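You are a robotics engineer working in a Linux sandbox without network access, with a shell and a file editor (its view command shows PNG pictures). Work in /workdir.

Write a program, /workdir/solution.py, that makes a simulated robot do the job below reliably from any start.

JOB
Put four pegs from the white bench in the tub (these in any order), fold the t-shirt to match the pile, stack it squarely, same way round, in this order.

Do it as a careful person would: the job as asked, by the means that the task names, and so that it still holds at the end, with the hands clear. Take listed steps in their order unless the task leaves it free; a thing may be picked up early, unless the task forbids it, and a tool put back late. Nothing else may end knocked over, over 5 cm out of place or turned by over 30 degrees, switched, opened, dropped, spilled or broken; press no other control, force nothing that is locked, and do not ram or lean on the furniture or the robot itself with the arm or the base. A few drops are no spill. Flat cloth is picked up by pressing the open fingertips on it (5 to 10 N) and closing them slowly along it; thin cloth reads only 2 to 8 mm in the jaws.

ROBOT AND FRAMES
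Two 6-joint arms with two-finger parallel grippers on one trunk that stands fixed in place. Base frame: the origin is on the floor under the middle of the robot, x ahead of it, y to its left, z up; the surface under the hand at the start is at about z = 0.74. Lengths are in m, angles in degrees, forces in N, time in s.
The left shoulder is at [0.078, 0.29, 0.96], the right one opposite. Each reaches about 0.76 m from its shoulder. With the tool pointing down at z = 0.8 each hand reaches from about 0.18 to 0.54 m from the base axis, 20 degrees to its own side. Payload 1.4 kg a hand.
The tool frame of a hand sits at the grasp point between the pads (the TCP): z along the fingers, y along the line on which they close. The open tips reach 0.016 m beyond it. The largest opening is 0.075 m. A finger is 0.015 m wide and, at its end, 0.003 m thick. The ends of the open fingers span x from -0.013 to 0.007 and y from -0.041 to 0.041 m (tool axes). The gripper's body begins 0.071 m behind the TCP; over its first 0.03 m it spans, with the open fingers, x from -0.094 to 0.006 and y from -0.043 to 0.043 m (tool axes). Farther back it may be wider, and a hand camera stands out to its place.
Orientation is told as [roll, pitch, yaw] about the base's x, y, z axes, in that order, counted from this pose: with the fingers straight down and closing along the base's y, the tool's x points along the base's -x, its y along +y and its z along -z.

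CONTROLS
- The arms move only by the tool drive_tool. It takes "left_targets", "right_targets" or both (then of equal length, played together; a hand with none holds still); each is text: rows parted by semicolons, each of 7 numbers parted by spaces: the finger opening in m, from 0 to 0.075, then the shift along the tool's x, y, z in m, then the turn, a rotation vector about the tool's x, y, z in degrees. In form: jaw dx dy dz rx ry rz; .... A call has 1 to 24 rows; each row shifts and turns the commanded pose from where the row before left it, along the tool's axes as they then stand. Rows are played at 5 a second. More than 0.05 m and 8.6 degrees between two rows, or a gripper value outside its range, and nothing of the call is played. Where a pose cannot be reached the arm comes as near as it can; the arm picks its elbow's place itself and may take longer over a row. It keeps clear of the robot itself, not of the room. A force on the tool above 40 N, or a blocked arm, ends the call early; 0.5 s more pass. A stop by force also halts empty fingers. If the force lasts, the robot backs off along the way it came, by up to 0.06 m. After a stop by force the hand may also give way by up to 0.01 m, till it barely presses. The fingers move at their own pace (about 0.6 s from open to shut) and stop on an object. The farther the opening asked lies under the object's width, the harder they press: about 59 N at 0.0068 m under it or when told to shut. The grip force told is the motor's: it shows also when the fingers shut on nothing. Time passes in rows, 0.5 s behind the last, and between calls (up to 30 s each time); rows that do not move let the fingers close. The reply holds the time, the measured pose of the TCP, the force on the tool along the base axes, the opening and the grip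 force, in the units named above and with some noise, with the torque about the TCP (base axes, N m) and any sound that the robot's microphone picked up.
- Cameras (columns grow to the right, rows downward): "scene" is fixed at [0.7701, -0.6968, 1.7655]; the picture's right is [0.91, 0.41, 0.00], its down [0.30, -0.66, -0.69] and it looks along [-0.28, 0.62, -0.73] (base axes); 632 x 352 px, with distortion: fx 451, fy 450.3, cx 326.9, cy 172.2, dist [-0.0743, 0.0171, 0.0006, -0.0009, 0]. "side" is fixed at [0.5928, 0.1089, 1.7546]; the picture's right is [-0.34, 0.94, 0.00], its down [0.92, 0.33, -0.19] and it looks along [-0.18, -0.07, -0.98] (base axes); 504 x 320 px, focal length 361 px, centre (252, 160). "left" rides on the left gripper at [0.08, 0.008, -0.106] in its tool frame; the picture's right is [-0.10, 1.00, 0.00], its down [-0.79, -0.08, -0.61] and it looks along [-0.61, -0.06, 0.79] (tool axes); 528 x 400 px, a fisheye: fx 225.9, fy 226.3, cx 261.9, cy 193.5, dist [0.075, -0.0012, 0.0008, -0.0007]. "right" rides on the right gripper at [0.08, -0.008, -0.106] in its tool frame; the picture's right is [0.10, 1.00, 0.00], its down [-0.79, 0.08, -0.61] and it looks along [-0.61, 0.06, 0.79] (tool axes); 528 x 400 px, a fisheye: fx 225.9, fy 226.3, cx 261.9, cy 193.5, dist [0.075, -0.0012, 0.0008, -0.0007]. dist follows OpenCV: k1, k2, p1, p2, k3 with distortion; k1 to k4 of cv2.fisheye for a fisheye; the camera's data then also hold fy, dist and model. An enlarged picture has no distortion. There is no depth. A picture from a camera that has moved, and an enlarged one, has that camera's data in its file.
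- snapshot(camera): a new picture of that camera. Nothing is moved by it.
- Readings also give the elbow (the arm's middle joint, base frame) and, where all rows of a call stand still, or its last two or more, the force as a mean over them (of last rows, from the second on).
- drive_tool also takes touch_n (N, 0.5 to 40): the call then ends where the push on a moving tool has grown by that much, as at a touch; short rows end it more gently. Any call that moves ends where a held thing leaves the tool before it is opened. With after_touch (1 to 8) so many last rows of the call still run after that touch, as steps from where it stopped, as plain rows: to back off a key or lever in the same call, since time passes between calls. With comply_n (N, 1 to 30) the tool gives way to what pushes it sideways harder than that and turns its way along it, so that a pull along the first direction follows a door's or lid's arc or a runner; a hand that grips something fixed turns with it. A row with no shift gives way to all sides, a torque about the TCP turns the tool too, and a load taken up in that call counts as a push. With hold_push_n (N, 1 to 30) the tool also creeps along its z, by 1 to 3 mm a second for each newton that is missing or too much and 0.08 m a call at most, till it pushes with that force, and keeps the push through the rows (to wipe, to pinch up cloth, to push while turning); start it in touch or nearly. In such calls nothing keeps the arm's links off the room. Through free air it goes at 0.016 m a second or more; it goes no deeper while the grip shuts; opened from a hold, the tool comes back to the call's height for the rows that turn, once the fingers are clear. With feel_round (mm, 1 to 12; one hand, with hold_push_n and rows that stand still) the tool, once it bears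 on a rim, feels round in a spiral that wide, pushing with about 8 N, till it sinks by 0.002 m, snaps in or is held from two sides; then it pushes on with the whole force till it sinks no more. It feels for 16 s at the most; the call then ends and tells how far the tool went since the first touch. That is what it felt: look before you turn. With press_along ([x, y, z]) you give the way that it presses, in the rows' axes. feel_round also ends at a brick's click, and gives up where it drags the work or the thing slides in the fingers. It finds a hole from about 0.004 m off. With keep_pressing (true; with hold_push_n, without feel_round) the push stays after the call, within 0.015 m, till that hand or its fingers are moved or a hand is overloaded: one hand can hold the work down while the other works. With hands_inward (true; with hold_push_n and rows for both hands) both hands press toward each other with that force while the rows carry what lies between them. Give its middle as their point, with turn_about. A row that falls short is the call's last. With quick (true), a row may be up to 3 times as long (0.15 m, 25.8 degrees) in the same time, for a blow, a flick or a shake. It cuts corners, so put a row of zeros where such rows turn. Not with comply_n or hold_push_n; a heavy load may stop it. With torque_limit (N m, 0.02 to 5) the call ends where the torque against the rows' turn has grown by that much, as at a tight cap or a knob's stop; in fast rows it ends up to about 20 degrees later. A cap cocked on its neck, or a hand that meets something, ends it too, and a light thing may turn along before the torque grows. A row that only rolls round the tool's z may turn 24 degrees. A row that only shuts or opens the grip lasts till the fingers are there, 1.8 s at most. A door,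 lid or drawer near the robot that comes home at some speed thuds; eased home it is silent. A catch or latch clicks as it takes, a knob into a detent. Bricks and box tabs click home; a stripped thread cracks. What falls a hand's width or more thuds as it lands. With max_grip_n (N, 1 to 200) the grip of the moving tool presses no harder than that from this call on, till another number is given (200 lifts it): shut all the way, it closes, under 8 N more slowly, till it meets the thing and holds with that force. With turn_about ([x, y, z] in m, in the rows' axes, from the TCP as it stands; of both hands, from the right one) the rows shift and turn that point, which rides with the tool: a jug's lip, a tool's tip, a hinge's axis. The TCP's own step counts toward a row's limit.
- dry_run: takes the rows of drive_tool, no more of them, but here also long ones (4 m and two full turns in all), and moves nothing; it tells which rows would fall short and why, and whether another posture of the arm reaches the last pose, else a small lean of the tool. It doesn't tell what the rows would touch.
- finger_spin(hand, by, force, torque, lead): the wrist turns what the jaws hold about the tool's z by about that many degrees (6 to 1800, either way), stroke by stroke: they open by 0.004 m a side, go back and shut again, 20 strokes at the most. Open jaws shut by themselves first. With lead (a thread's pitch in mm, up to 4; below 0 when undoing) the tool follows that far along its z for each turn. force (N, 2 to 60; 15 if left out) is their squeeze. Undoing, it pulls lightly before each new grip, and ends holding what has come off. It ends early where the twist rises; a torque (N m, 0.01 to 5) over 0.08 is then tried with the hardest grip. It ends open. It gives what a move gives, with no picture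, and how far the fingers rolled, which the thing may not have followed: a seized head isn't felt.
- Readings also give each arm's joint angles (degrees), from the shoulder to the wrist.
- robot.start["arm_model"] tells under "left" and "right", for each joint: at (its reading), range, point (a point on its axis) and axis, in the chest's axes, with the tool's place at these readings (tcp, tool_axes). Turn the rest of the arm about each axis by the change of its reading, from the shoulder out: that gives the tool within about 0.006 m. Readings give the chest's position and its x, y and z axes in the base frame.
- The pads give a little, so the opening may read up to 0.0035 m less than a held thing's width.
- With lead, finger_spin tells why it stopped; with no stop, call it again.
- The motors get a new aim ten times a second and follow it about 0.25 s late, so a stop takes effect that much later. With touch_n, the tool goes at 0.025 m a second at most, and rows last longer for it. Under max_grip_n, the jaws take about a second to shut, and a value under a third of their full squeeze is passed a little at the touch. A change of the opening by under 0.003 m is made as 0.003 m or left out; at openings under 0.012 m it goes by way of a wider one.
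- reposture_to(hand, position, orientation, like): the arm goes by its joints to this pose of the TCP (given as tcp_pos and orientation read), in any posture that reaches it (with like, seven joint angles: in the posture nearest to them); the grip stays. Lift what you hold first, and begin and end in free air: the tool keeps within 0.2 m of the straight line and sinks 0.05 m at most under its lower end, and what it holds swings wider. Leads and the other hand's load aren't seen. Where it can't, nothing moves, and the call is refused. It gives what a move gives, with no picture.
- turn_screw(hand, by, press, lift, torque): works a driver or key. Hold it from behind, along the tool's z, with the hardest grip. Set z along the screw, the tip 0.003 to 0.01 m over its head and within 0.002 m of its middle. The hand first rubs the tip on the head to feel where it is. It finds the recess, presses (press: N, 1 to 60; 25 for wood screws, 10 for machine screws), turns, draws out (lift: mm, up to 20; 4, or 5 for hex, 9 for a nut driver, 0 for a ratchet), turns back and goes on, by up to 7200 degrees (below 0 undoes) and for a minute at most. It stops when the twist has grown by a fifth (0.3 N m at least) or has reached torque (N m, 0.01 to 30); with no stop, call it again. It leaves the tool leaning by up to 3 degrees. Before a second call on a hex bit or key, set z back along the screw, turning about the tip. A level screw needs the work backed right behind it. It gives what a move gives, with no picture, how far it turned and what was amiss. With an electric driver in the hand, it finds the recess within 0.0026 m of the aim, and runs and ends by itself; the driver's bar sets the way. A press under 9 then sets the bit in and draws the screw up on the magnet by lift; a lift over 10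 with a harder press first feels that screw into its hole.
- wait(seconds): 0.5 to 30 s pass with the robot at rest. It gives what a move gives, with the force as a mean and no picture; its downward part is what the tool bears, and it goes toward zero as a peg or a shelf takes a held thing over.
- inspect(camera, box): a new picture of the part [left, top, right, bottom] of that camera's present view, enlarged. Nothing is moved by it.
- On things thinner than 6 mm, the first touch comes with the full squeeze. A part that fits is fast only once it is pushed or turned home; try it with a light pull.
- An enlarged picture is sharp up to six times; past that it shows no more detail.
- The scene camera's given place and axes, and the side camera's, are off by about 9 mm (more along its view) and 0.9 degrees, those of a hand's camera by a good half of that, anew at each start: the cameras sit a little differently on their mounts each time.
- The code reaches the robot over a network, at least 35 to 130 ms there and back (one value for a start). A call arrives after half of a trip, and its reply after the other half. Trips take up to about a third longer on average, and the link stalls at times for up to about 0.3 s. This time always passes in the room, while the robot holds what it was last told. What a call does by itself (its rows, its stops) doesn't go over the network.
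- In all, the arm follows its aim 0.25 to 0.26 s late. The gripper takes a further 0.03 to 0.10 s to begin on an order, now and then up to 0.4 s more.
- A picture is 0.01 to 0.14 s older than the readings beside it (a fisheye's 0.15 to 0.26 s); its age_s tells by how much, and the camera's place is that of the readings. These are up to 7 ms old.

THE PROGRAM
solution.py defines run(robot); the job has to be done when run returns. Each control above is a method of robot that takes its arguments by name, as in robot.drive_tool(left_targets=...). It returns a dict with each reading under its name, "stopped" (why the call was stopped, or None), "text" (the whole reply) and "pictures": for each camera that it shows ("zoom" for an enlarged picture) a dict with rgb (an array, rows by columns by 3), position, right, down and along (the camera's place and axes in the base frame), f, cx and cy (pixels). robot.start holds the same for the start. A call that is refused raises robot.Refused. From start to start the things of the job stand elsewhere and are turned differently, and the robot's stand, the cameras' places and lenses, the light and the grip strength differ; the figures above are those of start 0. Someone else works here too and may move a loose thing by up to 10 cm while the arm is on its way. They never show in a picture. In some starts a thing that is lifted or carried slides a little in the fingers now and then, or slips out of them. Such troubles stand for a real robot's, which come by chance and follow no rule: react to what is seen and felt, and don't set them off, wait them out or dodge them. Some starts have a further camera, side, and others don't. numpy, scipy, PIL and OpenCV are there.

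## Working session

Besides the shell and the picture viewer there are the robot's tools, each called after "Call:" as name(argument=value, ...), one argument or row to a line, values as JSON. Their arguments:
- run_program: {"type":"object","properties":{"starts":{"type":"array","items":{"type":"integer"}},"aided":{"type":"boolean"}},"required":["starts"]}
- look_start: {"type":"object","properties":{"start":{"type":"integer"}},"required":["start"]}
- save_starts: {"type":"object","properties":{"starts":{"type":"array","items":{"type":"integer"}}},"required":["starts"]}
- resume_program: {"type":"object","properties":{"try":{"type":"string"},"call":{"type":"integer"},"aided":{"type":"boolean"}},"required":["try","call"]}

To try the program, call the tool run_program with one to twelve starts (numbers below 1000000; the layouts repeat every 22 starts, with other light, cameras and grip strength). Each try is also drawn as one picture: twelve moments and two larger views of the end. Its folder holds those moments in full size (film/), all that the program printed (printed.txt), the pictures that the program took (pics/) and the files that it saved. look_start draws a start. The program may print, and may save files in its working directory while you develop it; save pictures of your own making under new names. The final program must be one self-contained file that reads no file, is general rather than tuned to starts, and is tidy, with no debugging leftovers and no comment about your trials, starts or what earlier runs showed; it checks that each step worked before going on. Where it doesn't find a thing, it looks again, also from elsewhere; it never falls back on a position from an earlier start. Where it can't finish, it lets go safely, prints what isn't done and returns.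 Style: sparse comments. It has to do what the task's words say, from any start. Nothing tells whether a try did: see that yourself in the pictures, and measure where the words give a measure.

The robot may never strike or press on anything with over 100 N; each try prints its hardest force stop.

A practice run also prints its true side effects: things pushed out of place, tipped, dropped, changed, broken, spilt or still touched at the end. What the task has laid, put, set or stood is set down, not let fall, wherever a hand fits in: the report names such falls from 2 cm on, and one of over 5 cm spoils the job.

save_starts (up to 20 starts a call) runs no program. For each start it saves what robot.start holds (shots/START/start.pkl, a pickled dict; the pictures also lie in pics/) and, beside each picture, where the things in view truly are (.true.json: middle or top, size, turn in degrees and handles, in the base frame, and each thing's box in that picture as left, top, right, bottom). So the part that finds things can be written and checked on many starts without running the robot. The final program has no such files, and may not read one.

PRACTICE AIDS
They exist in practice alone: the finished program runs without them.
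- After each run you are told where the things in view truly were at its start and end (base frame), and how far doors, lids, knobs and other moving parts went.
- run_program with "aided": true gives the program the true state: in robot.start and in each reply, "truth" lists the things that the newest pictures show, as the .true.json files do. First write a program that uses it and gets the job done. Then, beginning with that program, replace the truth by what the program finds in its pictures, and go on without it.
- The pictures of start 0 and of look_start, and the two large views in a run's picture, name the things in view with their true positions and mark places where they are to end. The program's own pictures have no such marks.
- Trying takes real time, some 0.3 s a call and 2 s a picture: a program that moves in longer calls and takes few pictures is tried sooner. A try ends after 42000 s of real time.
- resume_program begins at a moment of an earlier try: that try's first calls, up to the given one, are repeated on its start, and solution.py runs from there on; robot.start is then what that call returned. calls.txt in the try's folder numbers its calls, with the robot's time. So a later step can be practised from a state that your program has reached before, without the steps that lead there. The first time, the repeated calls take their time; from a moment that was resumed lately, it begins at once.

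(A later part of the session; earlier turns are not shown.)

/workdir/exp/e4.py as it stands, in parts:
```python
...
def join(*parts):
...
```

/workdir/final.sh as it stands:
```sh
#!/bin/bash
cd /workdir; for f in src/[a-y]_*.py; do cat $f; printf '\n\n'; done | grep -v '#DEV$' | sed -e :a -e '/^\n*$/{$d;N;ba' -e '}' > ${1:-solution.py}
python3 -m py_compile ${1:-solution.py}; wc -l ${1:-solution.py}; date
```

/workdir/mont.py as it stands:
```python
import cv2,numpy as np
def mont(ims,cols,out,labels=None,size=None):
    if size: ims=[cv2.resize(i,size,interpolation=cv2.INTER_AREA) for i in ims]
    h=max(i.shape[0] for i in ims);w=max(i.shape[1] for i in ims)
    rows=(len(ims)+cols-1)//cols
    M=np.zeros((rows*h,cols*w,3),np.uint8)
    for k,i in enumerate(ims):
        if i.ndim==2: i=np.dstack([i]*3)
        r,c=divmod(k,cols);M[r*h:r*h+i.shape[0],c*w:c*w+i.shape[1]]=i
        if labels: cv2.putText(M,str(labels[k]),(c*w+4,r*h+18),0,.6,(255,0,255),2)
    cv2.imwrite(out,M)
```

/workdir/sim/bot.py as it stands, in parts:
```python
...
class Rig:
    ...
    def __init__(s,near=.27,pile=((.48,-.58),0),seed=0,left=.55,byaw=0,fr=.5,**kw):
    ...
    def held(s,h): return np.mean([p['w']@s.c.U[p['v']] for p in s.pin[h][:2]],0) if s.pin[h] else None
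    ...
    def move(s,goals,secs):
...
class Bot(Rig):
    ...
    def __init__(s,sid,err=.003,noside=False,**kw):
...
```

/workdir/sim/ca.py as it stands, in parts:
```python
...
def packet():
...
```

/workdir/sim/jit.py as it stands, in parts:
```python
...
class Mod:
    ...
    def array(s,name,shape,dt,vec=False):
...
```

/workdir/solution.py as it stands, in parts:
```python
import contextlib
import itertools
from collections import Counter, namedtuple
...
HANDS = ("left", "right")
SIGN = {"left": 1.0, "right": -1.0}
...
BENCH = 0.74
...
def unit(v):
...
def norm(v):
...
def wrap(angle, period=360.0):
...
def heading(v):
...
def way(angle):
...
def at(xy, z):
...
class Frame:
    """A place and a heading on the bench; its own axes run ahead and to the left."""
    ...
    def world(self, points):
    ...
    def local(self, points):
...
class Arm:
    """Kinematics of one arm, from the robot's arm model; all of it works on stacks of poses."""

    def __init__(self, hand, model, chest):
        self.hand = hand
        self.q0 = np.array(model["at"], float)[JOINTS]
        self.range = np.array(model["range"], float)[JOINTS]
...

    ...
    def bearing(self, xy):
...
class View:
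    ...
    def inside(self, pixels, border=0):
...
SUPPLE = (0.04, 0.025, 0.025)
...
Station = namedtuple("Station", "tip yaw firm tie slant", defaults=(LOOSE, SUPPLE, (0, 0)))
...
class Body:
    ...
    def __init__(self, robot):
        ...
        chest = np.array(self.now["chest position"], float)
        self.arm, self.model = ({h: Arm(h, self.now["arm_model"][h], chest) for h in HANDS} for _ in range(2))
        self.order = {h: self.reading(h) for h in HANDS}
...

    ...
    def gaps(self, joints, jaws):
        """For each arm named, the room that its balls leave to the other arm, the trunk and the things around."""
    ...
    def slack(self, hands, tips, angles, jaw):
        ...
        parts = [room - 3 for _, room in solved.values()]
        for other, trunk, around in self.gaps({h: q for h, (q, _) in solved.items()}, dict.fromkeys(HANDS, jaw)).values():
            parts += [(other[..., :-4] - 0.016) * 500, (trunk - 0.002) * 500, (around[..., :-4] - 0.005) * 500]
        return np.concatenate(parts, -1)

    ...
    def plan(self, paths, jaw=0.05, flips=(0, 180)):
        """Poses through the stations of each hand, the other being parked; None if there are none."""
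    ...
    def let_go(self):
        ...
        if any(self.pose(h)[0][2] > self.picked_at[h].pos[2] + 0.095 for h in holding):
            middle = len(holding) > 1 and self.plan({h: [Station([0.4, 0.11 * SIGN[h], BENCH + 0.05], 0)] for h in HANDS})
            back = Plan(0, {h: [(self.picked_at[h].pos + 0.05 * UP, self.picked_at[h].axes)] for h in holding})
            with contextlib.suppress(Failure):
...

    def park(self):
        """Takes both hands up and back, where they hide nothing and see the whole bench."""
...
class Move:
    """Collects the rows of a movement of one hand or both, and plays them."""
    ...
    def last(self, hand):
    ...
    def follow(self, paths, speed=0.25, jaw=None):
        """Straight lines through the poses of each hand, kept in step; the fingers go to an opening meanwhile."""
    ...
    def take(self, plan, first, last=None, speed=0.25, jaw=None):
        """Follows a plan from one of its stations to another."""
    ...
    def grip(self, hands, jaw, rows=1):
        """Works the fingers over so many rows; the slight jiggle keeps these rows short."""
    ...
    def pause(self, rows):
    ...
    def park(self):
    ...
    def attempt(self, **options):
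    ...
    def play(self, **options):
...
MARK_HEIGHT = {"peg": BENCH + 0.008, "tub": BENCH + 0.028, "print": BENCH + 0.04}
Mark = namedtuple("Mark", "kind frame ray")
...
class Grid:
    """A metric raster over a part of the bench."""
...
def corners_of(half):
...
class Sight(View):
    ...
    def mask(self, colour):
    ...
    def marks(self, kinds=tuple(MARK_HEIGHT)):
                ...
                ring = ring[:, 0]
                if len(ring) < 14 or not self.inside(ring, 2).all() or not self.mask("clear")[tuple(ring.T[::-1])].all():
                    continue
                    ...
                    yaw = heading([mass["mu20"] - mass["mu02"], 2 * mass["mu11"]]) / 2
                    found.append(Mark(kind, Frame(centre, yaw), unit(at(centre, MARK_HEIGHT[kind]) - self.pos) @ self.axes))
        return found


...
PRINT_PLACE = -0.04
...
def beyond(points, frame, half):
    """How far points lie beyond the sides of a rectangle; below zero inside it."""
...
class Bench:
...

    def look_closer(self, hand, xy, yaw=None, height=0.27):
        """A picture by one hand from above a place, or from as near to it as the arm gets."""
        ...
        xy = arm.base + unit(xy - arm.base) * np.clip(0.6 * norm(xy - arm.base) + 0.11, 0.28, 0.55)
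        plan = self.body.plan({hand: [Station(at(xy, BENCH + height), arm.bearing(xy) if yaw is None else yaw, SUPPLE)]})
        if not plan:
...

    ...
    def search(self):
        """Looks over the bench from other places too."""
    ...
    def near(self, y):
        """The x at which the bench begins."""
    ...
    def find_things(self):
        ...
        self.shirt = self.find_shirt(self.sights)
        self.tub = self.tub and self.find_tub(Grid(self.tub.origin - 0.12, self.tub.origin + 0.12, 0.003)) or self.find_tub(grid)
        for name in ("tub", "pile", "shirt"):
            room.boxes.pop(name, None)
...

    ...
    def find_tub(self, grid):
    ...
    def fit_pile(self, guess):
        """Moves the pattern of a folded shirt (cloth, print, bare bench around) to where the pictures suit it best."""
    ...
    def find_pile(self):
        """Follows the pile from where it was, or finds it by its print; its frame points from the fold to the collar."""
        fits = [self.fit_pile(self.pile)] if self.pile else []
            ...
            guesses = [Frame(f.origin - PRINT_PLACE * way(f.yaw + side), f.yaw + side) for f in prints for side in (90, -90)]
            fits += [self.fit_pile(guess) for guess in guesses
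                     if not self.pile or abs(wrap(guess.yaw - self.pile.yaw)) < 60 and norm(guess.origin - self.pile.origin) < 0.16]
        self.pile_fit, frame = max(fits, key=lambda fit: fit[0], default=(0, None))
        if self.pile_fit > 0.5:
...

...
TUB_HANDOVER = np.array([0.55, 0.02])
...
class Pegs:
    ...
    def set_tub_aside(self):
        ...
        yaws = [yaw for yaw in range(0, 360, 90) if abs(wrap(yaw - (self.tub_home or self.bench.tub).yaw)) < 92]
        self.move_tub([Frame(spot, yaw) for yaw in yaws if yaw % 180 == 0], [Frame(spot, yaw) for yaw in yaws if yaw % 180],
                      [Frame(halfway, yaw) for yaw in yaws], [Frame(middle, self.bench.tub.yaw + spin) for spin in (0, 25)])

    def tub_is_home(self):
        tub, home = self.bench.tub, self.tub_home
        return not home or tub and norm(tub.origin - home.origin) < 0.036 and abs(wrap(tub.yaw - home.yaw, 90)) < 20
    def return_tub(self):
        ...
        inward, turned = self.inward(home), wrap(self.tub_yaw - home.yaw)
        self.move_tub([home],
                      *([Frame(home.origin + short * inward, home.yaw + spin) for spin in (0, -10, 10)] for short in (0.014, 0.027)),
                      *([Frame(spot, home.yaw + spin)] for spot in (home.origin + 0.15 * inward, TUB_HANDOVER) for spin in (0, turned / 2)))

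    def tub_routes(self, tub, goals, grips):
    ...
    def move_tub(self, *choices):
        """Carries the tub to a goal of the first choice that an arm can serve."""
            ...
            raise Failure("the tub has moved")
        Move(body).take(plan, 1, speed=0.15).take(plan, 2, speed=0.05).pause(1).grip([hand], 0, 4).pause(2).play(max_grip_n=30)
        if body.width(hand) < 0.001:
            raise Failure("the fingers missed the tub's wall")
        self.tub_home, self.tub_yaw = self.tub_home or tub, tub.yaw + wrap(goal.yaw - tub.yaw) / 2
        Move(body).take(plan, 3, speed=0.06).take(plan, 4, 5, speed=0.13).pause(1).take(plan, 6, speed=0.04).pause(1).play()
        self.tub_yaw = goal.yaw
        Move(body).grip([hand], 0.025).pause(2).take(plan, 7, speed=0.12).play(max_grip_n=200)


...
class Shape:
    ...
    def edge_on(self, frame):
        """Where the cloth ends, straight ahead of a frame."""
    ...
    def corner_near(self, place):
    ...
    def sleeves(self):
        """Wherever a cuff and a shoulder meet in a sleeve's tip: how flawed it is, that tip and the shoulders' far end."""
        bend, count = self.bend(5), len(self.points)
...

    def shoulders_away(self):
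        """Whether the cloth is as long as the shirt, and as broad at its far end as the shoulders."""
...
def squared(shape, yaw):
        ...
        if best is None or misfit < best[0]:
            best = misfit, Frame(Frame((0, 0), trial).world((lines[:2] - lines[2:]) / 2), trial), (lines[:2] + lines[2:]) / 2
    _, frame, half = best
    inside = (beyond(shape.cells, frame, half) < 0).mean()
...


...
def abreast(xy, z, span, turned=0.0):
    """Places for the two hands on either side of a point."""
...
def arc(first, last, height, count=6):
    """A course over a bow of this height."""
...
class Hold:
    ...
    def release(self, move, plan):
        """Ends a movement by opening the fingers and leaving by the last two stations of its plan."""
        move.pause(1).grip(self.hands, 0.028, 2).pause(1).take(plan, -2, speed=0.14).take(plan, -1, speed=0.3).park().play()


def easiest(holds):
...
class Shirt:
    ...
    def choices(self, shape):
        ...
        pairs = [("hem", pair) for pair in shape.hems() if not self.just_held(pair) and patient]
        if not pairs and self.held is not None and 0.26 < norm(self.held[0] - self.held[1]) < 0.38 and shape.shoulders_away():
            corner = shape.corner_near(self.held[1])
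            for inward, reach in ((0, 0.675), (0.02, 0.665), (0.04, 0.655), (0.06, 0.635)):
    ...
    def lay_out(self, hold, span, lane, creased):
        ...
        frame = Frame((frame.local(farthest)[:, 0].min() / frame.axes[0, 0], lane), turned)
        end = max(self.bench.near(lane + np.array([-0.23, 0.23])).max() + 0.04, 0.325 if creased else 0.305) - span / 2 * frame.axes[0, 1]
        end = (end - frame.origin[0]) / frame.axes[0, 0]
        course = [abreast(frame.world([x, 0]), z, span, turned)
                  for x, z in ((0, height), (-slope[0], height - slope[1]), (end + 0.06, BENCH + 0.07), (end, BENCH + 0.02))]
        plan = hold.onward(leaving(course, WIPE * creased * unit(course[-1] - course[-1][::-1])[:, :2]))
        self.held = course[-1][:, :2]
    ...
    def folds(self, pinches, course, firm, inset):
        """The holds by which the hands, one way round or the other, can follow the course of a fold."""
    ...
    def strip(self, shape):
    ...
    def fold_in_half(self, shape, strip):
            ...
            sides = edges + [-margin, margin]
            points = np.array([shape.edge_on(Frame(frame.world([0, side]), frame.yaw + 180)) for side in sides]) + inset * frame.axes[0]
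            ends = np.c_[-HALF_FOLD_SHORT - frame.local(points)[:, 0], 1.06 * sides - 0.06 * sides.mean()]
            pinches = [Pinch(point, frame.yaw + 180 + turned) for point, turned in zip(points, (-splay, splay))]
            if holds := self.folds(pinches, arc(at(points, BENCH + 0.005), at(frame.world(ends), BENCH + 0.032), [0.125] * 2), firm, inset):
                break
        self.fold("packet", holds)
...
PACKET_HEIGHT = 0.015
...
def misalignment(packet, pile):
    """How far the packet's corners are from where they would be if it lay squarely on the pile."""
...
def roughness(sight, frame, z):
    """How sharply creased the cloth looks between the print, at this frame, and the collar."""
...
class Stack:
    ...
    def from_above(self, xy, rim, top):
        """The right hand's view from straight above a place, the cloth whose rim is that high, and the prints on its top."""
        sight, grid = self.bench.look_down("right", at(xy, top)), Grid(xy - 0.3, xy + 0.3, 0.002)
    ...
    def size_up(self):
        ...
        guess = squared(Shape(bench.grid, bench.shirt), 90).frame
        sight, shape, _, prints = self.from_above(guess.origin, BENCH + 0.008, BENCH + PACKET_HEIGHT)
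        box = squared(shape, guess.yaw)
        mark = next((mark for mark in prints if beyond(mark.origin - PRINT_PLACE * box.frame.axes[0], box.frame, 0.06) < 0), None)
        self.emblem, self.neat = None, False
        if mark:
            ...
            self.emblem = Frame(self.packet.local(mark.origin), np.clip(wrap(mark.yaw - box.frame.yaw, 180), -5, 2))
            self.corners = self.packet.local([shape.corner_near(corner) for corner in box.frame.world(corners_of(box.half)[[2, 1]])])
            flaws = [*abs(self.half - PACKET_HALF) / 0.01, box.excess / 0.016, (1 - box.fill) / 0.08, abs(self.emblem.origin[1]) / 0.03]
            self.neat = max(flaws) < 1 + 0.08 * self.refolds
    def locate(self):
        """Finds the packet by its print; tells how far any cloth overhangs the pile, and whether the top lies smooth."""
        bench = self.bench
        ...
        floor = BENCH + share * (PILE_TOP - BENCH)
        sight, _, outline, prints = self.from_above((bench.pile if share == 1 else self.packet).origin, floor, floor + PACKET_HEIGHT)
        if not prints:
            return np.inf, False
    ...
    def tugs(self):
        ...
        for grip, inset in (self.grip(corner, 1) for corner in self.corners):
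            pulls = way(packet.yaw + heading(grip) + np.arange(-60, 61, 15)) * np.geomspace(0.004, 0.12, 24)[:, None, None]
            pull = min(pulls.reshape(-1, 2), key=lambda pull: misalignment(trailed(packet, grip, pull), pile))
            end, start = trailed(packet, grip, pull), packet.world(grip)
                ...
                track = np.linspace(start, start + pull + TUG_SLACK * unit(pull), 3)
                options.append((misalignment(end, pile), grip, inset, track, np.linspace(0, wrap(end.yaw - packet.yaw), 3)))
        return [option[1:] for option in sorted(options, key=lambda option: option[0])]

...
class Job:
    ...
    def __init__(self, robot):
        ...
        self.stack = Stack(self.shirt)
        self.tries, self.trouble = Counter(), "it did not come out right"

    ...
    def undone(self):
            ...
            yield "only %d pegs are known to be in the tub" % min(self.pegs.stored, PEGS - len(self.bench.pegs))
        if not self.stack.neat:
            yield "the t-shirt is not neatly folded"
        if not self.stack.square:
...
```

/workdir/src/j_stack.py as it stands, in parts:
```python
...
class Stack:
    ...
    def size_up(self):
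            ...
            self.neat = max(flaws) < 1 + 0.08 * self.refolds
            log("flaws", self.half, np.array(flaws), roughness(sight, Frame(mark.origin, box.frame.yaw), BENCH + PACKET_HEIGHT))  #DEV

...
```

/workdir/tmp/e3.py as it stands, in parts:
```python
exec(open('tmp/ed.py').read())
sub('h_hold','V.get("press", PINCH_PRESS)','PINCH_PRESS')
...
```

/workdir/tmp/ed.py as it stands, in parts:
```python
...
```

```bash
cd /workdir && rm -rf old/src_041 && cp -r src old/src_041 && cp solution.py tmp/before.py && python3 - <<'E'
exec(open('tmp/ed.py').read())
import glob,re
# by hand
sub('c_body','''        for other, trunk, around in self.gaps({h: q for h, (q, _) in solved.items()}, dict.fromkeys(HANDS, jaw)).values():
''','''        joints = {h: q for h, (q, _) in solved.items()}
        for other, trunk, around in self.gaps(joints, dict.fromkeys(HANDS, jaw)).values():
''')
sub('c_body','''            middle = len(holding) > 1 and self.plan({h: [Station([0.4, 0.11 * SIGN[h], BENCH + 0.05], 0)] for h in HANDS})
''','''            together = {h: [Station([0.4, 0.11 * SIGN[h], BENCH + 0.05], 0)] for h in HANDS}
            middle = len(holding) > 1 and self.plan(together)
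''')
sub('c_body','''        move.follow({h: [(at(move.last(h).pos, self.picked_at[h].pos[2] + 0.004), move.last(h).axes)] for h in holding}) \\
            .attempt(touch_n=12)
''','''        down = {h: [(at(move.last(h).pos, self.picked_at[h].pos[2] + 0.004), move.last(h).axes)] for h in holding}
        move.follow(down).attempt(touch_n=12)
''')
sub('d_see','''not self.inside(ring, 2).all() or not self.mask("clear")[tuple(ring.T[::-1])].all():''','''not self.inside(ring, 2).all() \\
                        or not self.mask("clear")[tuple(ring.T[::-1])].all():''')
sub('d_see','''                    found.append(Mark(kind, Frame(centre, yaw), unit(at(centre, MARK_HEIGHT[kind]) - self.pos) @ self.axes))
''','''                    ray = unit(at(centre, MARK_HEIGHT[kind]) - self.pos) @ self.axes
                    found.append(Mark(kind, Frame(centre, yaw), ray))
''')
sub('e_bench','''    def look_closer(self, hand, xy, yaw=None, height=0.27):''','''    def look_closer(self, hand, xy):''')
sub('e_bench','''Station(at(xy, BENCH + height), arm.bearing(xy) if yaw is None else yaw, SUPPLE)''','''Station(at(xy, BENCH + 0.27), arm.bearing(xy), SUPPLE)''')
sub('e_bench','''        self.tub = self.tub and self.find_tub(Grid(self.tub.origin - 0.12, self.tub.origin + 0.12, 0.003)) or self.find_tub(grid)
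''','''        nearby = self.tub and self.find_tub(Grid(self.tub.origin - 0.12, self.tub.origin + 0.12, 0.003))
        self.tub = nearby or self.find_tub(grid)
''')
sub('e_bench','Follows the pile from where it was, or finds it by its print; its frame points from the fold to the collar.','Follows the pile from where it was, or finds it by its print; its frame points to the collar.')
sub('e_bench','''            fits += [self.fit_pile(guess) for guess in guesses
                     if not self.pile or abs(wrap(guess.yaw - self.pile.yaw)) < 60 and norm(guess.origin - self.pile.origin) < 0.16]
''','''            fits += [self.fit_pile(guess) for guess in guesses if not self.pile
                     or abs(wrap(guess.yaw - self.pile.yaw)) < 60 and norm(guess.origin - self.pile.origin) < 0.16]
''')
sub('f_pegs','''        self.move_tub([Frame(spot, yaw) for yaw in yaws if yaw % 180 == 0], [Frame(spot, yaw) for yaw in yaws if yaw % 180],
                      [Frame(halfway, yaw) for yaw in yaws], [Frame(middle, self.bench.tub.yaw + spin) for spin in (0, 25)])
''','''        self.move_tub([Frame(spot, yaw) for yaw in yaws if yaw % 180 == 0],
                      [Frame(spot, yaw) for yaw in yaws if yaw % 180],
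                      [Frame(halfway, yaw) for yaw in yaws],
                      [Frame(middle, self.bench.tub.yaw + spin) for spin in (0, 25)])
''')
sub('f_pegs','''        self.move_tub([home],
                      *([Frame(home.origin + short * inward, home.yaw + spin) for spin in (0, -10, 10)] for short in (0.014, 0.027)),
                      *([Frame(spot, home.yaw + spin)] for spot in (home.origin + 0.15 * inward, TUB_HANDOVER) for spin in (0, turned / 2)))
''','''        nearly = [[Frame(home.origin + short * inward, home.yaw + spin) for spin in (0, -10, 10)]
                  for short in (0.014, 0.027)]
        part_way = [[Frame(spot, home.yaw + spin)]
                    for spot in (home.origin + 0.15 * inward, TUB_HANDOVER) for spin in (0, turned / 2)]
        self.move_tub([home], *nearly, *part_way)
''')
sub('f_pegs','''        Move(body).take(plan, 1, speed=0.15).take(plan, 2, speed=0.05).pause(1).grip([hand], 0, 4).pause(2).play(max_grip_n=30)
''','''        move = Move(body).take(plan, 1, speed=0.15).take(plan, 2, speed=0.05).pause(1)
        move.grip([hand], 0, 4).pause(2).play(max_grip_n=30)
''')
sub('f_pegs','''        Move(body).take(plan, 3, speed=0.06).take(plan, 4, 5, speed=0.13).pause(1).take(plan, 6, speed=0.04).pause(1).play()
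''','''        move = Move(body).take(plan, 3, speed=0.06).take(plan, 4, 5, speed=0.13).pause(1)
        move.take(plan, 6, speed=0.04).pause(1).play()
''')
sub('g_shape',"Wherever a cuff and a shoulder meet in a sleeve's tip: how flawed it is, that tip and the shoulders' far end.","Wherever a cuff and a shoulder meet in a sleeve's tip: its flaws, that tip and the shoulders' far end.")
sub('g_shape','''            best = misfit, Frame(Frame((0, 0), trial).world((lines[:2] - lines[2:]) / 2), trial), (lines[:2] + lines[2:]) / 2
''','''            middle = Frame((0, 0), trial).world((lines[:2] - lines[2:]) / 2)
            best = misfit, Frame(middle, trial), (lines[:2] + lines[2:]) / 2
''')
sub('h_hold','''        move.pause(1).grip(self.hands, 0.028, 2).pause(1).take(plan, -2, speed=0.14).take(plan, -1, speed=0.3).park().play()
''','''        move.pause(1).grip(self.hands, 0.028, 2).pause(1)
        move.take(plan, -2, speed=0.14).take(plan, -1, speed=0.3).park().play()
''')
sub('i_shirt','''        if not pairs and self.held is not None and 0.26 < norm(self.held[0] - self.held[1]) < 0.38 and shape.shoulders_away():
''','''        laid_by_hem = self.held is not None and 0.26 < norm(self.held[0] - self.held[1]) < 0.38
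        if not pairs and laid_by_hem and shape.shoulders_away():
''')
sub('i_shirt','''        end = max(self.bench.near(lane + np.array([-0.23, 0.23])).max() + 0.04, 0.325 if creased else 0.305) - span / 2 * frame.axes[0, 1]
        end = (end - frame.origin[0]) / frame.axes[0, 0]
        course = [abreast(frame.world([x, 0]), z, span, turned)
                  for x, z in ((0, height), (-slope[0], height - slope[1]), (end + 0.06, BENCH + 0.07), (end, BENCH + 0.02))]
''','''        nearest = max(self.bench.near(lane + np.array([-0.23, 0.23])).max() + 0.04, 0.325 if creased else 0.305)
        end = (nearest - span / 2 * frame.axes[0, 1] - frame.origin[0]) / frame.axes[0, 0]
        profile = (0, height), (-slope[0], height - slope[1]), (end + 0.06, BENCH + 0.07), (end, BENCH + 0.02)
        course = [abreast(frame.world([x, 0]), z, span, turned) for x, z in profile]
''')
sub('i_shirt','''            points = np.array([shape.edge_on(Frame(frame.world([0, side]), frame.yaw + 180)) for side in sides]) + inset * frame.axes[0]
''','''            shoulders = np.array([shape.edge_on(Frame(frame.world([0, side]), frame.yaw + 180)) for side in sides])
            points = shoulders + inset * frame.axes[0]
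''')
sub('i_shirt','''            if holds := self.folds(pinches, arc(at(points, BENCH + 0.005), at(frame.world(ends), BENCH + 0.032), [0.125] * 2), firm, inset):
''','''            course = arc(at(points, BENCH + 0.005), at(frame.world(ends), BENCH + 0.032), [0.125] * 2)
            if holds := self.folds(pinches, course, firm, inset):
''')
sub('j_stack',"The right hand's view from straight above a place, the cloth whose rim is that high, and the prints on its top.","The right hand's view from above a place, the cloth whose rim is that high, and the prints on its top.")
sub('j_stack',"Finds the packet by its print; tells how far any cloth overhangs the pile, and whether the top lies smooth.","Finds the packet by its print; tells how far cloth overhangs the pile, and whether the top is smooth.")
sub('j_stack','''        mark = next((mark for mark in prints if beyond(mark.origin - PRINT_PLACE * box.frame.axes[0], box.frame, 0.06) < 0), None)
''','''        due = Frame(box.frame.world([PRINT_PLACE, 0]), box.frame.yaw)
        mark = next((mark for mark in prints if beyond(mark.origin, due, 0.06) < 0), None)
''')
sub('j_stack','''        sight, shape, _, prints = self.from_above(guess''','''        _, shape, _, prints = self.from_above(guess''')
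sub('j_stack','roughness(sight, Frame(mark.origin, box.frame.yaw), BENCH + PACKET_HEIGHT))  #DEV','roughness(bench.sights[-1], Frame(mark.origin, box.frame.yaw), BENCH + PACKET_HEIGHT))  #DEV')
sub('j_stack','''            self.corners = self.packet.local([shape.corner_near(corner) for corner in box.frame.world(corners_of(box.half)[[2, 1]])])
''','''            fold = box.frame.world(corners_of(box.half)[[2, 1]])
            self.corners = self.packet.local([shape.corner_near(corner) for corner in fold])
''')
sub('j_stack','''        sight, _, outline, prints = self.from_above((bench.pile if share == 1 else self.packet).origin, floor, floor + PACKET_HEIGHT)
''','''        middle = (bench.pile if share == 1 else self.packet).origin
        sight, _, outline, prints = self.from_above(middle, floor, floor + PACKET_HEIGHT)
''')
sub('j_stack','''            pulls = way(packet.yaw + heading(grip) + np.arange(-60, 61, 15)) * np.geomspace(0.004, 0.12, 24)[:, None, None]
''','''            fan = way(packet.yaw + heading(grip) + np.arange(-60, 61, 15))
            pulls = fan * np.geomspace(0.004, 0.12, 24)[:, None, None]
''')
sub('j_stack','''                options.append((misalignment(end, pile), grip, inset, track, np.linspace(0, wrap(end.yaw - packet.yaw), 3)))
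''','''                turns = np.linspace(0, wrap(end.yaw - packet.yaw), 3)
                options.append((misalignment(end, pile), grip, inset, track, turns))
''')
sub('a_kin','''    def __init__(self, hand, model, chest):
        self.hand = hand
''','''    def __init__(self, model, chest):
''')
sub('c_body','Arm(h, self.now','Arm(self.now')
sub('k_job','''        if not self.stack.neat:
''','''        if not self.bench.pile:
            yield "the pile was not found"
        if not self.stack.neat:
''')
sub('k_job','''self.tries, self.trouble = Counter(), "it did not come out right"''','''self.tries, self.trouble = Counter(), "none"''')
sub('a_kin','''import contextlib
''','''"""Puts the pegs in the tub, folds the t-shirt like those on the pile, and stacks it there."""

import contextlib
''')
os=__import__('os');os.system("sed -i 's/Arm(h,S\\[/Arm(S[/' sim/bot.py")
# the rest by whitespace only
def wrapline(l):
    best=None;stack=[];q=None
    for i,c in enumerate(l):
        if q: q=None if c==q else q;continue
        if c in '"\'': q=c
        elif c in '([{': stack.append(i)
        elif c in ')]}':
            if stack: stack.pop()
        elif c==' ' and l[:i].strip() and(l[i-1]==',' or l[i:].startswith((' for ',' if '))):
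            cont=not stack
            ind=stack[-1]+1 if stack else len(l)-len(l.lstrip())
            if cont and not CONT: continue
            if i<=120 and ind+len(l)-i-1<=120:
                isfor=l[i:].startswith(' for ')
                if not isfor and re.search(r' for [\w, ]*$',l[:i]) and ' in ' not in l[l[:i].rfind(' for '):i]: continue
                sc=(len(stack)-.5*isfor+.7*l[i:].startswith(' if '),abs(i-85))
                if best is None or sc<best[0]: best=sc,l[:i]+'\n'+' '*ind+l[i+1:]
    return best and best[1]
for f in sorted(glob.glob('src/[a-y]_*.py')):
    L=open(f).read().split('\n');out=[];depth=0
    for l in L:
        CONT=depth>0
        if len(l)>120 and not l.endswith('#DEV'):
            w=wrapline(l);print(w or 'LEFT '+l);print()
            out.append(w or l)
        else: out.append(l)
        code=re.sub(r'""".*"""|"[^"]*"|#.*','',l)
        if '"""' not in code: depth+=sum(code.count(c) for c in '([{')-sum(code.count(c) for c in ')]}')
    open(f,'w').write('\n'.join(out))
E
./final.sh; awk 'length>120 {print NR": "$0}' solution.py
```

```text
    return np.min([off_box(balls, middle, TRUNK_HALF, low, TRUNK_HEIGHTS[1]),
                   off_box(balls, middle, (0.04, 0.04), 0.9, 2.0),

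                             for k, share in enumerate(shares)] for h in hands
                             for pos, axes, was, press in [self.last(h)]})

        return self.add({h: [self.last(h)._replace(press=press)
                             for press in np.linspace(self.last(h).press, force, rows + 1)[1:]]

                                    + [np.repeat([0.4, 0.003] if name in HANDS else [0.55, 0.007], 3)
                                       for name, _ in groups]

            guesses = [Frame(f.origin - PRINT_PLACE * way(f.yaw + side), f.yaw + side)
                       for f in prints for side in (90, -90)]

        gaps = [distance_to(points, thing, half) - 0.03
                for thing, half in ((self.tub, TUB_HALF), (self.pile, PILE_HALF)) if thing]

            tips = at(spot + np.outer([0.04, 0, 0, 0.085, 0.075], pull),
                      BENCH + np.array([0.07, 0.028, 0.001, 0.001, 0.08]))

    def __init__(self, body, pinches, course, hands=HANDS, turns=0.0, firm=LEVEL,
                 guide=LOOSE, floor=BENCH, inset=INSET):

                     (at(spots, floor - PINCH_DEPTH), 0, firm, RIGID),
                     (at(points, floor - PINCH_DEPTH), 0, LOOSE, RIGID)]

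                                   for places, turned, firm, tie in steps]
                                   for i, h in enumerate(self.hands)}, jaw, flips)

        edges = sorted(shape.edges(),
                       key=lambda edge: 0.25 * self.just_held(edge[1]) - self.dice.normal(edge[0], doubt))

        self.grips = np.clip(self.grips + np.clip(off[:2], -0.015, 0.015) * [0.3, -0.4],
                             CREASE_GRIPS - 0.01, CREASE_GRIPS + 0.01)

        prints = [Frame(sight.ground(sight.project(at(mark.frame.origin, MARK_HEIGHT["print"])), top),
                        mark.frame.yaw - 90)

            flaws = [*abs(self.half - PACKET_HALF) / 0.01, box.excess / 0.016,
                     (1 - box.fill) / 0.08, abs(self.emblem.origin[1]) / 0.03]

        self.bench.pile = nudged(pile, 0.006, 1.8,
                                 lambda frame: np.maximum(extents(frame.world(rim)) - seen - 0.002, 0) / 0.002)

        self.packet = nudged(self.packet, 0.003, 2,
                             lambda frame: (np.maximum(under, extents(frame.world(core)) + 0.02) - seen) / 0.012)

2119 solution.py
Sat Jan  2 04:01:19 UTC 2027
```

```bash
cd /workdir; ls; wc -l solution.py; diff tmp/before.py solution.py | head -300; grep -n "look_closer" solution.py
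```

```text
__pycache__
build.sh
dev.py
exp
fake.py
faketest.py
final.sh
mkres.py
mkwhich.py
mont.py
old
pc.py
pics
pv.py
runs
rv.py
shots
show.py
sim
solution.py
sq.py
src
start0
sv.py
tmp
v
2119 solution.py
0a1,2
> """Puts the pegs in the tub, folds the t-shirt like those on the pile, and stacks it there."""
> 
98,99c100
<     def __init__(self, hand, model, chest):
<         self.hand = hand
---
>     def __init__(self, model, chest):
306c307,308
<     return np.min([off_box(balls, middle, TRUNK_HALF, low, TRUNK_HEIGHTS[1]), off_box(balls, middle, (0.04, 0.04), 0.9, 2.0),
---
>     return np.min([off_box(balls, middle, TRUNK_HALF, low, TRUNK_HEIGHTS[1]),
>                    off_box(balls, middle, (0.04, 0.04), 0.9, 2.0),
331c333
<         self.arm, self.model = ({h: Arm(h, self.now["arm_model"][h], chest) for h in HANDS} for _ in range(2))
---
>         self.arm, self.model = ({h: Arm(self.now["arm_model"][h], chest) for h in HANDS} for _ in range(2))
376c378,379
<         for other, trunk, around in self.gaps({h: q for h, (q, _) in solved.items()}, dict.fromkeys(HANDS, jaw)).values():
---
>         joints = {h: q for h, (q, _) in solved.items()}
>         for other, trunk, around in self.gaps(joints, dict.fromkeys(HANDS, jaw)).values():
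476c479,480
<             middle = len(holding) > 1 and self.plan({h: [Station([0.4, 0.11 * SIGN[h], BENCH + 0.05], 0)] for h in HANDS})
---
>             together = {h: [Station([0.4, 0.11 * SIGN[h], BENCH + 0.05], 0)] for h in HANDS}
>             middle = len(holding) > 1 and self.plan(together)
481,482c485,486
<         move.follow({h: [(at(move.last(h).pos, self.picked_at[h].pos[2] + 0.004), move.last(h).axes)] for h in holding}) \
<             .attempt(touch_n=12)
---
>         down = {h: [(at(move.last(h).pos, self.picked_at[h].pos[2] + 0.004), move.last(h).axes)] for h in holding}
>         move.follow(down).attempt(touch_n=12)
551c555,556
<                              for k, share in enumerate(shares)] for h in hands for pos, axes, was, press in [self.last(h)]})
---
>                              for k, share in enumerate(shares)] for h in hands
>                              for pos, axes, was, press in [self.last(h)]})
555c560,561
<         return self.add({h: [self.last(h)._replace(press=press) for press in np.linspace(self.last(h).press, force, rows + 1)[1:]]
---
>         return self.add({h: [self.last(h)._replace(press=press)
>                              for press in np.linspace(self.last(h).press, force, rows + 1)[1:]]
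810c816,817
<                 if len(ring) < 14 or not self.inside(ring, 2).all() or not self.mask("clear")[tuple(ring.T[::-1])].all():
---
>                 if len(ring) < 14 or not self.inside(ring, 2).all() \
>                         or not self.mask("clear")[tuple(ring.T[::-1])].all():
822c829,830
<                     found.append(Mark(kind, Frame(centre, yaw), unit(at(centre, MARK_HEIGHT[kind]) - self.pos) @ self.axes))
---
>                     ray = unit(at(centre, MARK_HEIGHT[kind]) - self.pos) @ self.axes
>                     found.append(Mark(kind, Frame(centre, yaw), ray))
926c934,935
<                                     + [np.repeat([0.4, 0.003] if name in HANDS else [0.55, 0.007], 3) for name, _ in groups]
---
>                                     + [np.repeat([0.4, 0.003] if name in HANDS else [0.55, 0.007], 3)
>                                        for name, _ in groups]
1003c1012
<     def look_closer(self, hand, xy, yaw=None, height=0.27):
---
>     def look_closer(self, hand, xy):
1007c1016
<         plan = self.body.plan({hand: [Station(at(xy, BENCH + height), arm.bearing(xy) if yaw is None else yaw, SUPPLE)]})
---
>         plan = self.body.plan({hand: [Station(at(xy, BENCH + 0.27), arm.bearing(xy), SUPPLE)]})
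1048c1057,1058
<         self.tub = self.tub and self.find_tub(Grid(self.tub.origin - 0.12, self.tub.origin + 0.12, 0.003)) or self.find_tub(grid)
---
>         nearby = self.tub and self.find_tub(Grid(self.tub.origin - 0.12, self.tub.origin + 0.12, 0.003))
>         self.tub = nearby or self.find_tub(grid)
1107c1117
<         """Follows the pile from where it was, or finds it by its print; its frame points from the fold to the collar."""
---
>         """Follows the pile from where it was, or finds it by its print; its frame points to the collar."""
1114,1116c1124,1127
<             guesses = [Frame(f.origin - PRINT_PLACE * way(f.yaw + side), f.yaw + side) for f in prints for side in (90, -90)]
<             fits += [self.fit_pile(guess) for guess in guesses
<                      if not self.pile or abs(wrap(guess.yaw - self.pile.yaw)) < 60 and norm(guess.origin - self.pile.origin) < 0.16]
---
>             guesses = [Frame(f.origin - PRINT_PLACE * way(f.yaw + side), f.yaw + side)
>                        for f in prints for side in (90, -90)]
>             fits += [self.fit_pile(guess) for guess in guesses if not self.pile
>                      or abs(wrap(guess.yaw - self.pile.yaw)) < 60 and norm(guess.origin - self.pile.origin) < 0.16]
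1123c1134,1135
<         gaps = [distance_to(points, thing, half) - 0.03 for thing, half in ((self.tub, TUB_HALF), (self.pile, PILE_HALF)) if thing]
---
>         gaps = [distance_to(points, thing, half) - 0.03
>                 for thing, half in ((self.tub, TUB_HALF), (self.pile, PILE_HALF)) if thing]
1267c1279,1280
<             tips = at(spot + np.outer([0.04, 0, 0, 0.085, 0.075], pull), BENCH + np.array([0.07, 0.028, 0.001, 0.001, 0.08]))
---
>             tips = at(spot + np.outer([0.04, 0, 0, 0.085, 0.075], pull),
>                       BENCH + np.array([0.07, 0.028, 0.001, 0.001, 0.08]))
1293,1294c1306,1309
<         self.move_tub([Frame(spot, yaw) for yaw in yaws if yaw % 180 == 0], [Frame(spot, yaw) for yaw in yaws if yaw % 180],
<                       [Frame(halfway, yaw) for yaw in yaws], [Frame(middle, self.bench.tub.yaw + spin) for spin in (0, 25)])
---
>         self.move_tub([Frame(spot, yaw) for yaw in yaws if yaw % 180 == 0],
>                       [Frame(spot, yaw) for yaw in yaws if yaw % 180],
>                       [Frame(halfway, yaw) for yaw in yaws],
>                       [Frame(middle, self.bench.tub.yaw + spin) for spin in (0, 25)])
1305,1307c1320,1324
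<         self.move_tub([home],
<                       *([Frame(home.origin + short * inward, home.yaw + spin) for spin in (0, -10, 10)] for short in (0.014, 0.027)),
<                       *([Frame(spot, home.yaw + spin)] for spot in (home.origin + 0.15 * inward, TUB_HANDOVER) for spin in (0, turned / 2)))
---
>         nearly = [[Frame(home.origin + short * inward, home.yaw + spin) for spin in (0, -10, 10)]
>                   for short in (0.014, 0.027)]
>         part_way = [[Frame(spot, home.yaw + spin)]
>                     for spot in (home.origin + 0.15 * inward, TUB_HANDOVER) for spin in (0, turned / 2)]
>         self.move_tub([home], *nearly, *part_way)
1342c1359,1360
<         Move(body).take(plan, 1, speed=0.15).take(plan, 2, speed=0.05).pause(1).grip([hand], 0, 4).pause(2).play(max_grip_n=30)
---
>         move = Move(body).take(plan, 1, speed=0.15).take(plan, 2, speed=0.05).pause(1)
>         move.grip([hand], 0, 4).pause(2).play(max_grip_n=30)
1346c1364,1365
<         Move(body).take(plan, 3, speed=0.06).take(plan, 4, 5, speed=0.13).pause(1).take(plan, 6, speed=0.04).pause(1).play()
---
>         move = Move(body).take(plan, 3, speed=0.06).take(plan, 4, 5, speed=0.13).pause(1)
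>         move.take(plan, 6, speed=0.04).pause(1).play()
1436c1455
<         """Wherever a cuff and a shoulder meet in a sleeve's tip: how flawed it is, that tip and the shoulders' far end."""
---
>         """Wherever a cuff and a shoulder meet in a sleeve's tip: its flaws, that tip and the shoulders' far end."""
1464c1483,1484
<             best = misfit, Frame(Frame((0, 0), trial).world((lines[:2] - lines[2:]) / 2), trial), (lines[:2] + lines[2:]) / 2
---
>             middle = Frame((0, 0), trial).world((lines[:2] - lines[2:]) / 2)
>             best = misfit, Frame(middle, trial), (lines[:2] + lines[2:]) / 2
1516c1536,1537
<     def __init__(self, body, pinches, course, hands=HANDS, turns=0.0, firm=LEVEL, guide=LOOSE, floor=BENCH, inset=INSET):
---
>     def __init__(self, body, pinches, course, hands=HANDS, turns=0.0, firm=LEVEL,
>                  guide=LOOSE, floor=BENCH, inset=INSET):
1525c1546,1547
<                      (at(spots, floor - PINCH_DEPTH), 0, firm, RIGID), (at(points, floor - PINCH_DEPTH), 0, LOOSE, RIGID)]
---
>                      (at(spots, floor - PINCH_DEPTH), 0, firm, RIGID),
>                      (at(points, floor - PINCH_DEPTH), 0, LOOSE, RIGID)]
1534c1556,1557
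<                                    for places, turned, firm, tie in steps] for i, h in enumerate(self.hands)}, jaw, flips)
---
>                                    for places, turned, firm, tie in steps]
>                                    for i, h in enumerate(self.hands)}, jaw, flips)
1566c1589,1590
<         move.pause(1).grip(self.hands, 0.028, 2).pause(1).take(plan, -2, speed=0.14).take(plan, -1, speed=0.3).park().play()
---
>         move.pause(1).grip(self.hands, 0.028, 2).pause(1)
>         move.take(plan, -2, speed=0.14).take(plan, -1, speed=0.3).park().play()
1645c1669,1670
<         if not pairs and self.held is not None and 0.26 < norm(self.held[0] - self.held[1]) < 0.38 and shape.shoulders_away():
---
>         laid_by_hem = self.held is not None and 0.26 < norm(self.held[0] - self.held[1]) < 0.38
>         if not pairs and laid_by_hem and shape.shoulders_away():
1655c1680,1681
<         edges = sorted(shape.edges(), key=lambda edge: 0.25 * self.just_held(edge[1]) - self.dice.normal(edge[0], doubt))
---
>         edges = sorted(shape.edges(),
>                        key=lambda edge: 0.25 * self.just_held(edge[1]) - self.dice.normal(edge[0], doubt))
1713,1716c1739,1742
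<         end = max(self.bench.near(lane + np.array([-0.23, 0.23])).max() + 0.04, 0.325 if creased else 0.305) - span / 2 * frame.axes[0, 1]
<         end = (end - frame.origin[0]) / frame.axes[0, 0]
<         course = [abreast(frame.world([x, 0]), z, span, turned)
<                   for x, z in ((0, height), (-slope[0], height - slope[1]), (end + 0.06, BENCH + 0.07), (end, BENCH + 0.02))]
---
>         nearest = max(self.bench.near(lane + np.array([-0.23, 0.23])).max() + 0.04, 0.325 if creased else 0.305)
>         end = (nearest - span / 2 * frame.axes[0, 1] - frame.origin[0]) / frame.axes[0, 0]
>         profile = (0, height), (-slope[0], height - slope[1]), (end + 0.06, BENCH + 0.07), (end, BENCH + 0.02)
>         course = [abreast(frame.world([x, 0]), z, span, turned) for x, z in profile]
1737c1763,1764
<         self.grips = np.clip(self.grips + np.clip(off[:2], -0.015, 0.015) * [0.3, -0.4], CREASE_GRIPS - 0.01, CREASE_GRIPS + 0.01)
---
>         self.grips = np.clip(self.grips + np.clip(off[:2], -0.015, 0.015) * [0.3, -0.4],
>                              CREASE_GRIPS - 0.01, CREASE_GRIPS + 0.01)
1774c1801,1802
<             points = np.array([shape.edge_on(Frame(frame.world([0, side]), frame.yaw + 180)) for side in sides]) + inset * frame.axes[0]
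---
>             shoulders = np.array([shape.edge_on(Frame(frame.world([0, side]), frame.yaw + 180)) for side in sides])
>             points = shoulders + inset * frame.axes[0]
1777c1805,1806
<             if holds := self.folds(pinches, arc(at(points, BENCH + 0.005), at(frame.world(ends), BENCH + 0.032), [0.125] * 2), firm, inset):
---
>             course = arc(at(points, BENCH + 0.005), at(frame.world(ends), BENCH + 0.032), [0.125] * 2)
>             if holds := self.folds(pinches, course, firm, inset):
1884c1913
<         """The right hand's view from straight above a place, the cloth whose rim is that high, and the prints on its top."""
---
>         """The right hand's view from above a place, the cloth whose rim is that high, and the prints on its top."""
1890c1919,1920
<         prints = [Frame(sight.ground(sight.project(at(mark.frame.origin, MARK_HEIGHT["print"])), top), mark.frame.yaw - 90)
---
>         prints = [Frame(sight.ground(sight.project(at(mark.frame.origin, MARK_HEIGHT["print"])), top),
>                         mark.frame.yaw - 90)
1907c1937
<         sight, shape, _, prints = self.from_above(guess.origin, BENCH + 0.008, BENCH + PACKET_HEIGHT)
---
>         _, shape, _, prints = self.from_above(guess.origin, BENCH + 0.008, BENCH + PACKET_HEIGHT)
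1909c1939,1940
<         mark = next((mark for mark in prints if beyond(mark.origin - PRINT_PLACE * box.frame.axes[0], box.frame, 0.06) < 0), None)
---
>         due = Frame(box.frame.world([PRINT_PLACE, 0]), box.frame.yaw)
>         mark = next((mark for mark in prints if beyond(mark.origin, due, 0.06) < 0), None)
1916,1917c1947,1950
<             self.corners = self.packet.local([shape.corner_near(corner) for corner in box.frame.world(corners_of(box.half)[[2, 1]])])
<             flaws = [*abs(self.half - PACKET_HALF) / 0.01, box.excess / 0.016, (1 - box.fill) / 0.08, abs(self.emblem.origin[1]) / 0.03]
---
>             fold = box.frame.world(corners_of(box.half)[[2, 1]])
>             self.corners = self.packet.local([shape.corner_near(corner) for corner in fold])
>             flaws = [*abs(self.half - PACKET_HALF) / 0.01, box.excess / 0.016,
>                      (1 - box.fill) / 0.08, abs(self.emblem.origin[1]) / 0.03]
1921c1954
<         """Finds the packet by its print; tells how far any cloth overhangs the pile, and whether the top lies smooth."""
---
>         """Finds the packet by its print; tells how far cloth overhangs the pile, and whether the top is smooth."""
1925c1958,1959
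<         sight, _, outline, prints = self.from_above((bench.pile if share == 1 else self.packet).origin, floor, floor + PACKET_HEIGHT)
---
>         middle = (bench.pile if share == 1 else self.packet).origin
>         sight, _, outline, prints = self.from_above(middle, floor, floor + PACKET_HEIGHT)
1938c1972,1973
<         self.bench.pile = nudged(pile, 0.006, 1.8, lambda frame: np.maximum(extents(frame.world(rim)) - seen - 0.002, 0) / 0.002)
---
>         self.bench.pile = nudged(pile, 0.006, 1.8,
>                                  lambda frame: np.maximum(extents(frame.world(rim)) - seen - 0.002, 0) / 0.002)
1940c1975,1976
<         self.packet = nudged(self.packet, 0.003, 2, lambda frame: (np.maximum(under, extents(frame.world(core)) + 0.02) - seen) / 0.012)
---
>         self.packet = nudged(self.packet, 0.003, 2,
>                              lambda frame: (np.maximum(under, extents(frame.world(core)) + 0.02) - seen) / 0.012)
1964c2000,2001
<             pulls = way(packet.yaw + heading(grip) + np.arange(-60, 61, 15)) * np.geomspace(0.004, 0.12, 24)[:, None, None]
---
>             fan = way(packet.yaw + heading(grip) + np.arange(-60, 61, 15))
>             pulls = fan * np.geomspace(0.004, 0.12, 24)[:, None, None]
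1969c2006,2007
<                 options.append((misalignment(end, pile), grip, inset, track, np.linspace(0, wrap(end.yaw - packet.yaw), 3)))
---
>                 turns = np.linspace(0, wrap(end.yaw - packet.yaw), 3)
>                 options.append((misalignment(end, pile), grip, inset, track, turns))
2019c2057
<         self.tries, self.trouble = Counter(), "it did not come out right"
---
>         self.tries, self.trouble = Counter(), "none"
2064a2103,2104
>         if not self.bench.pile:
>             yield "the pile was not found"
1012:    def look_closer(self, hand, xy):
1034:                    self.sights.append(self.look_closer(hand, np.array([x, y if hand == "left" else -1.5 * y])))
```

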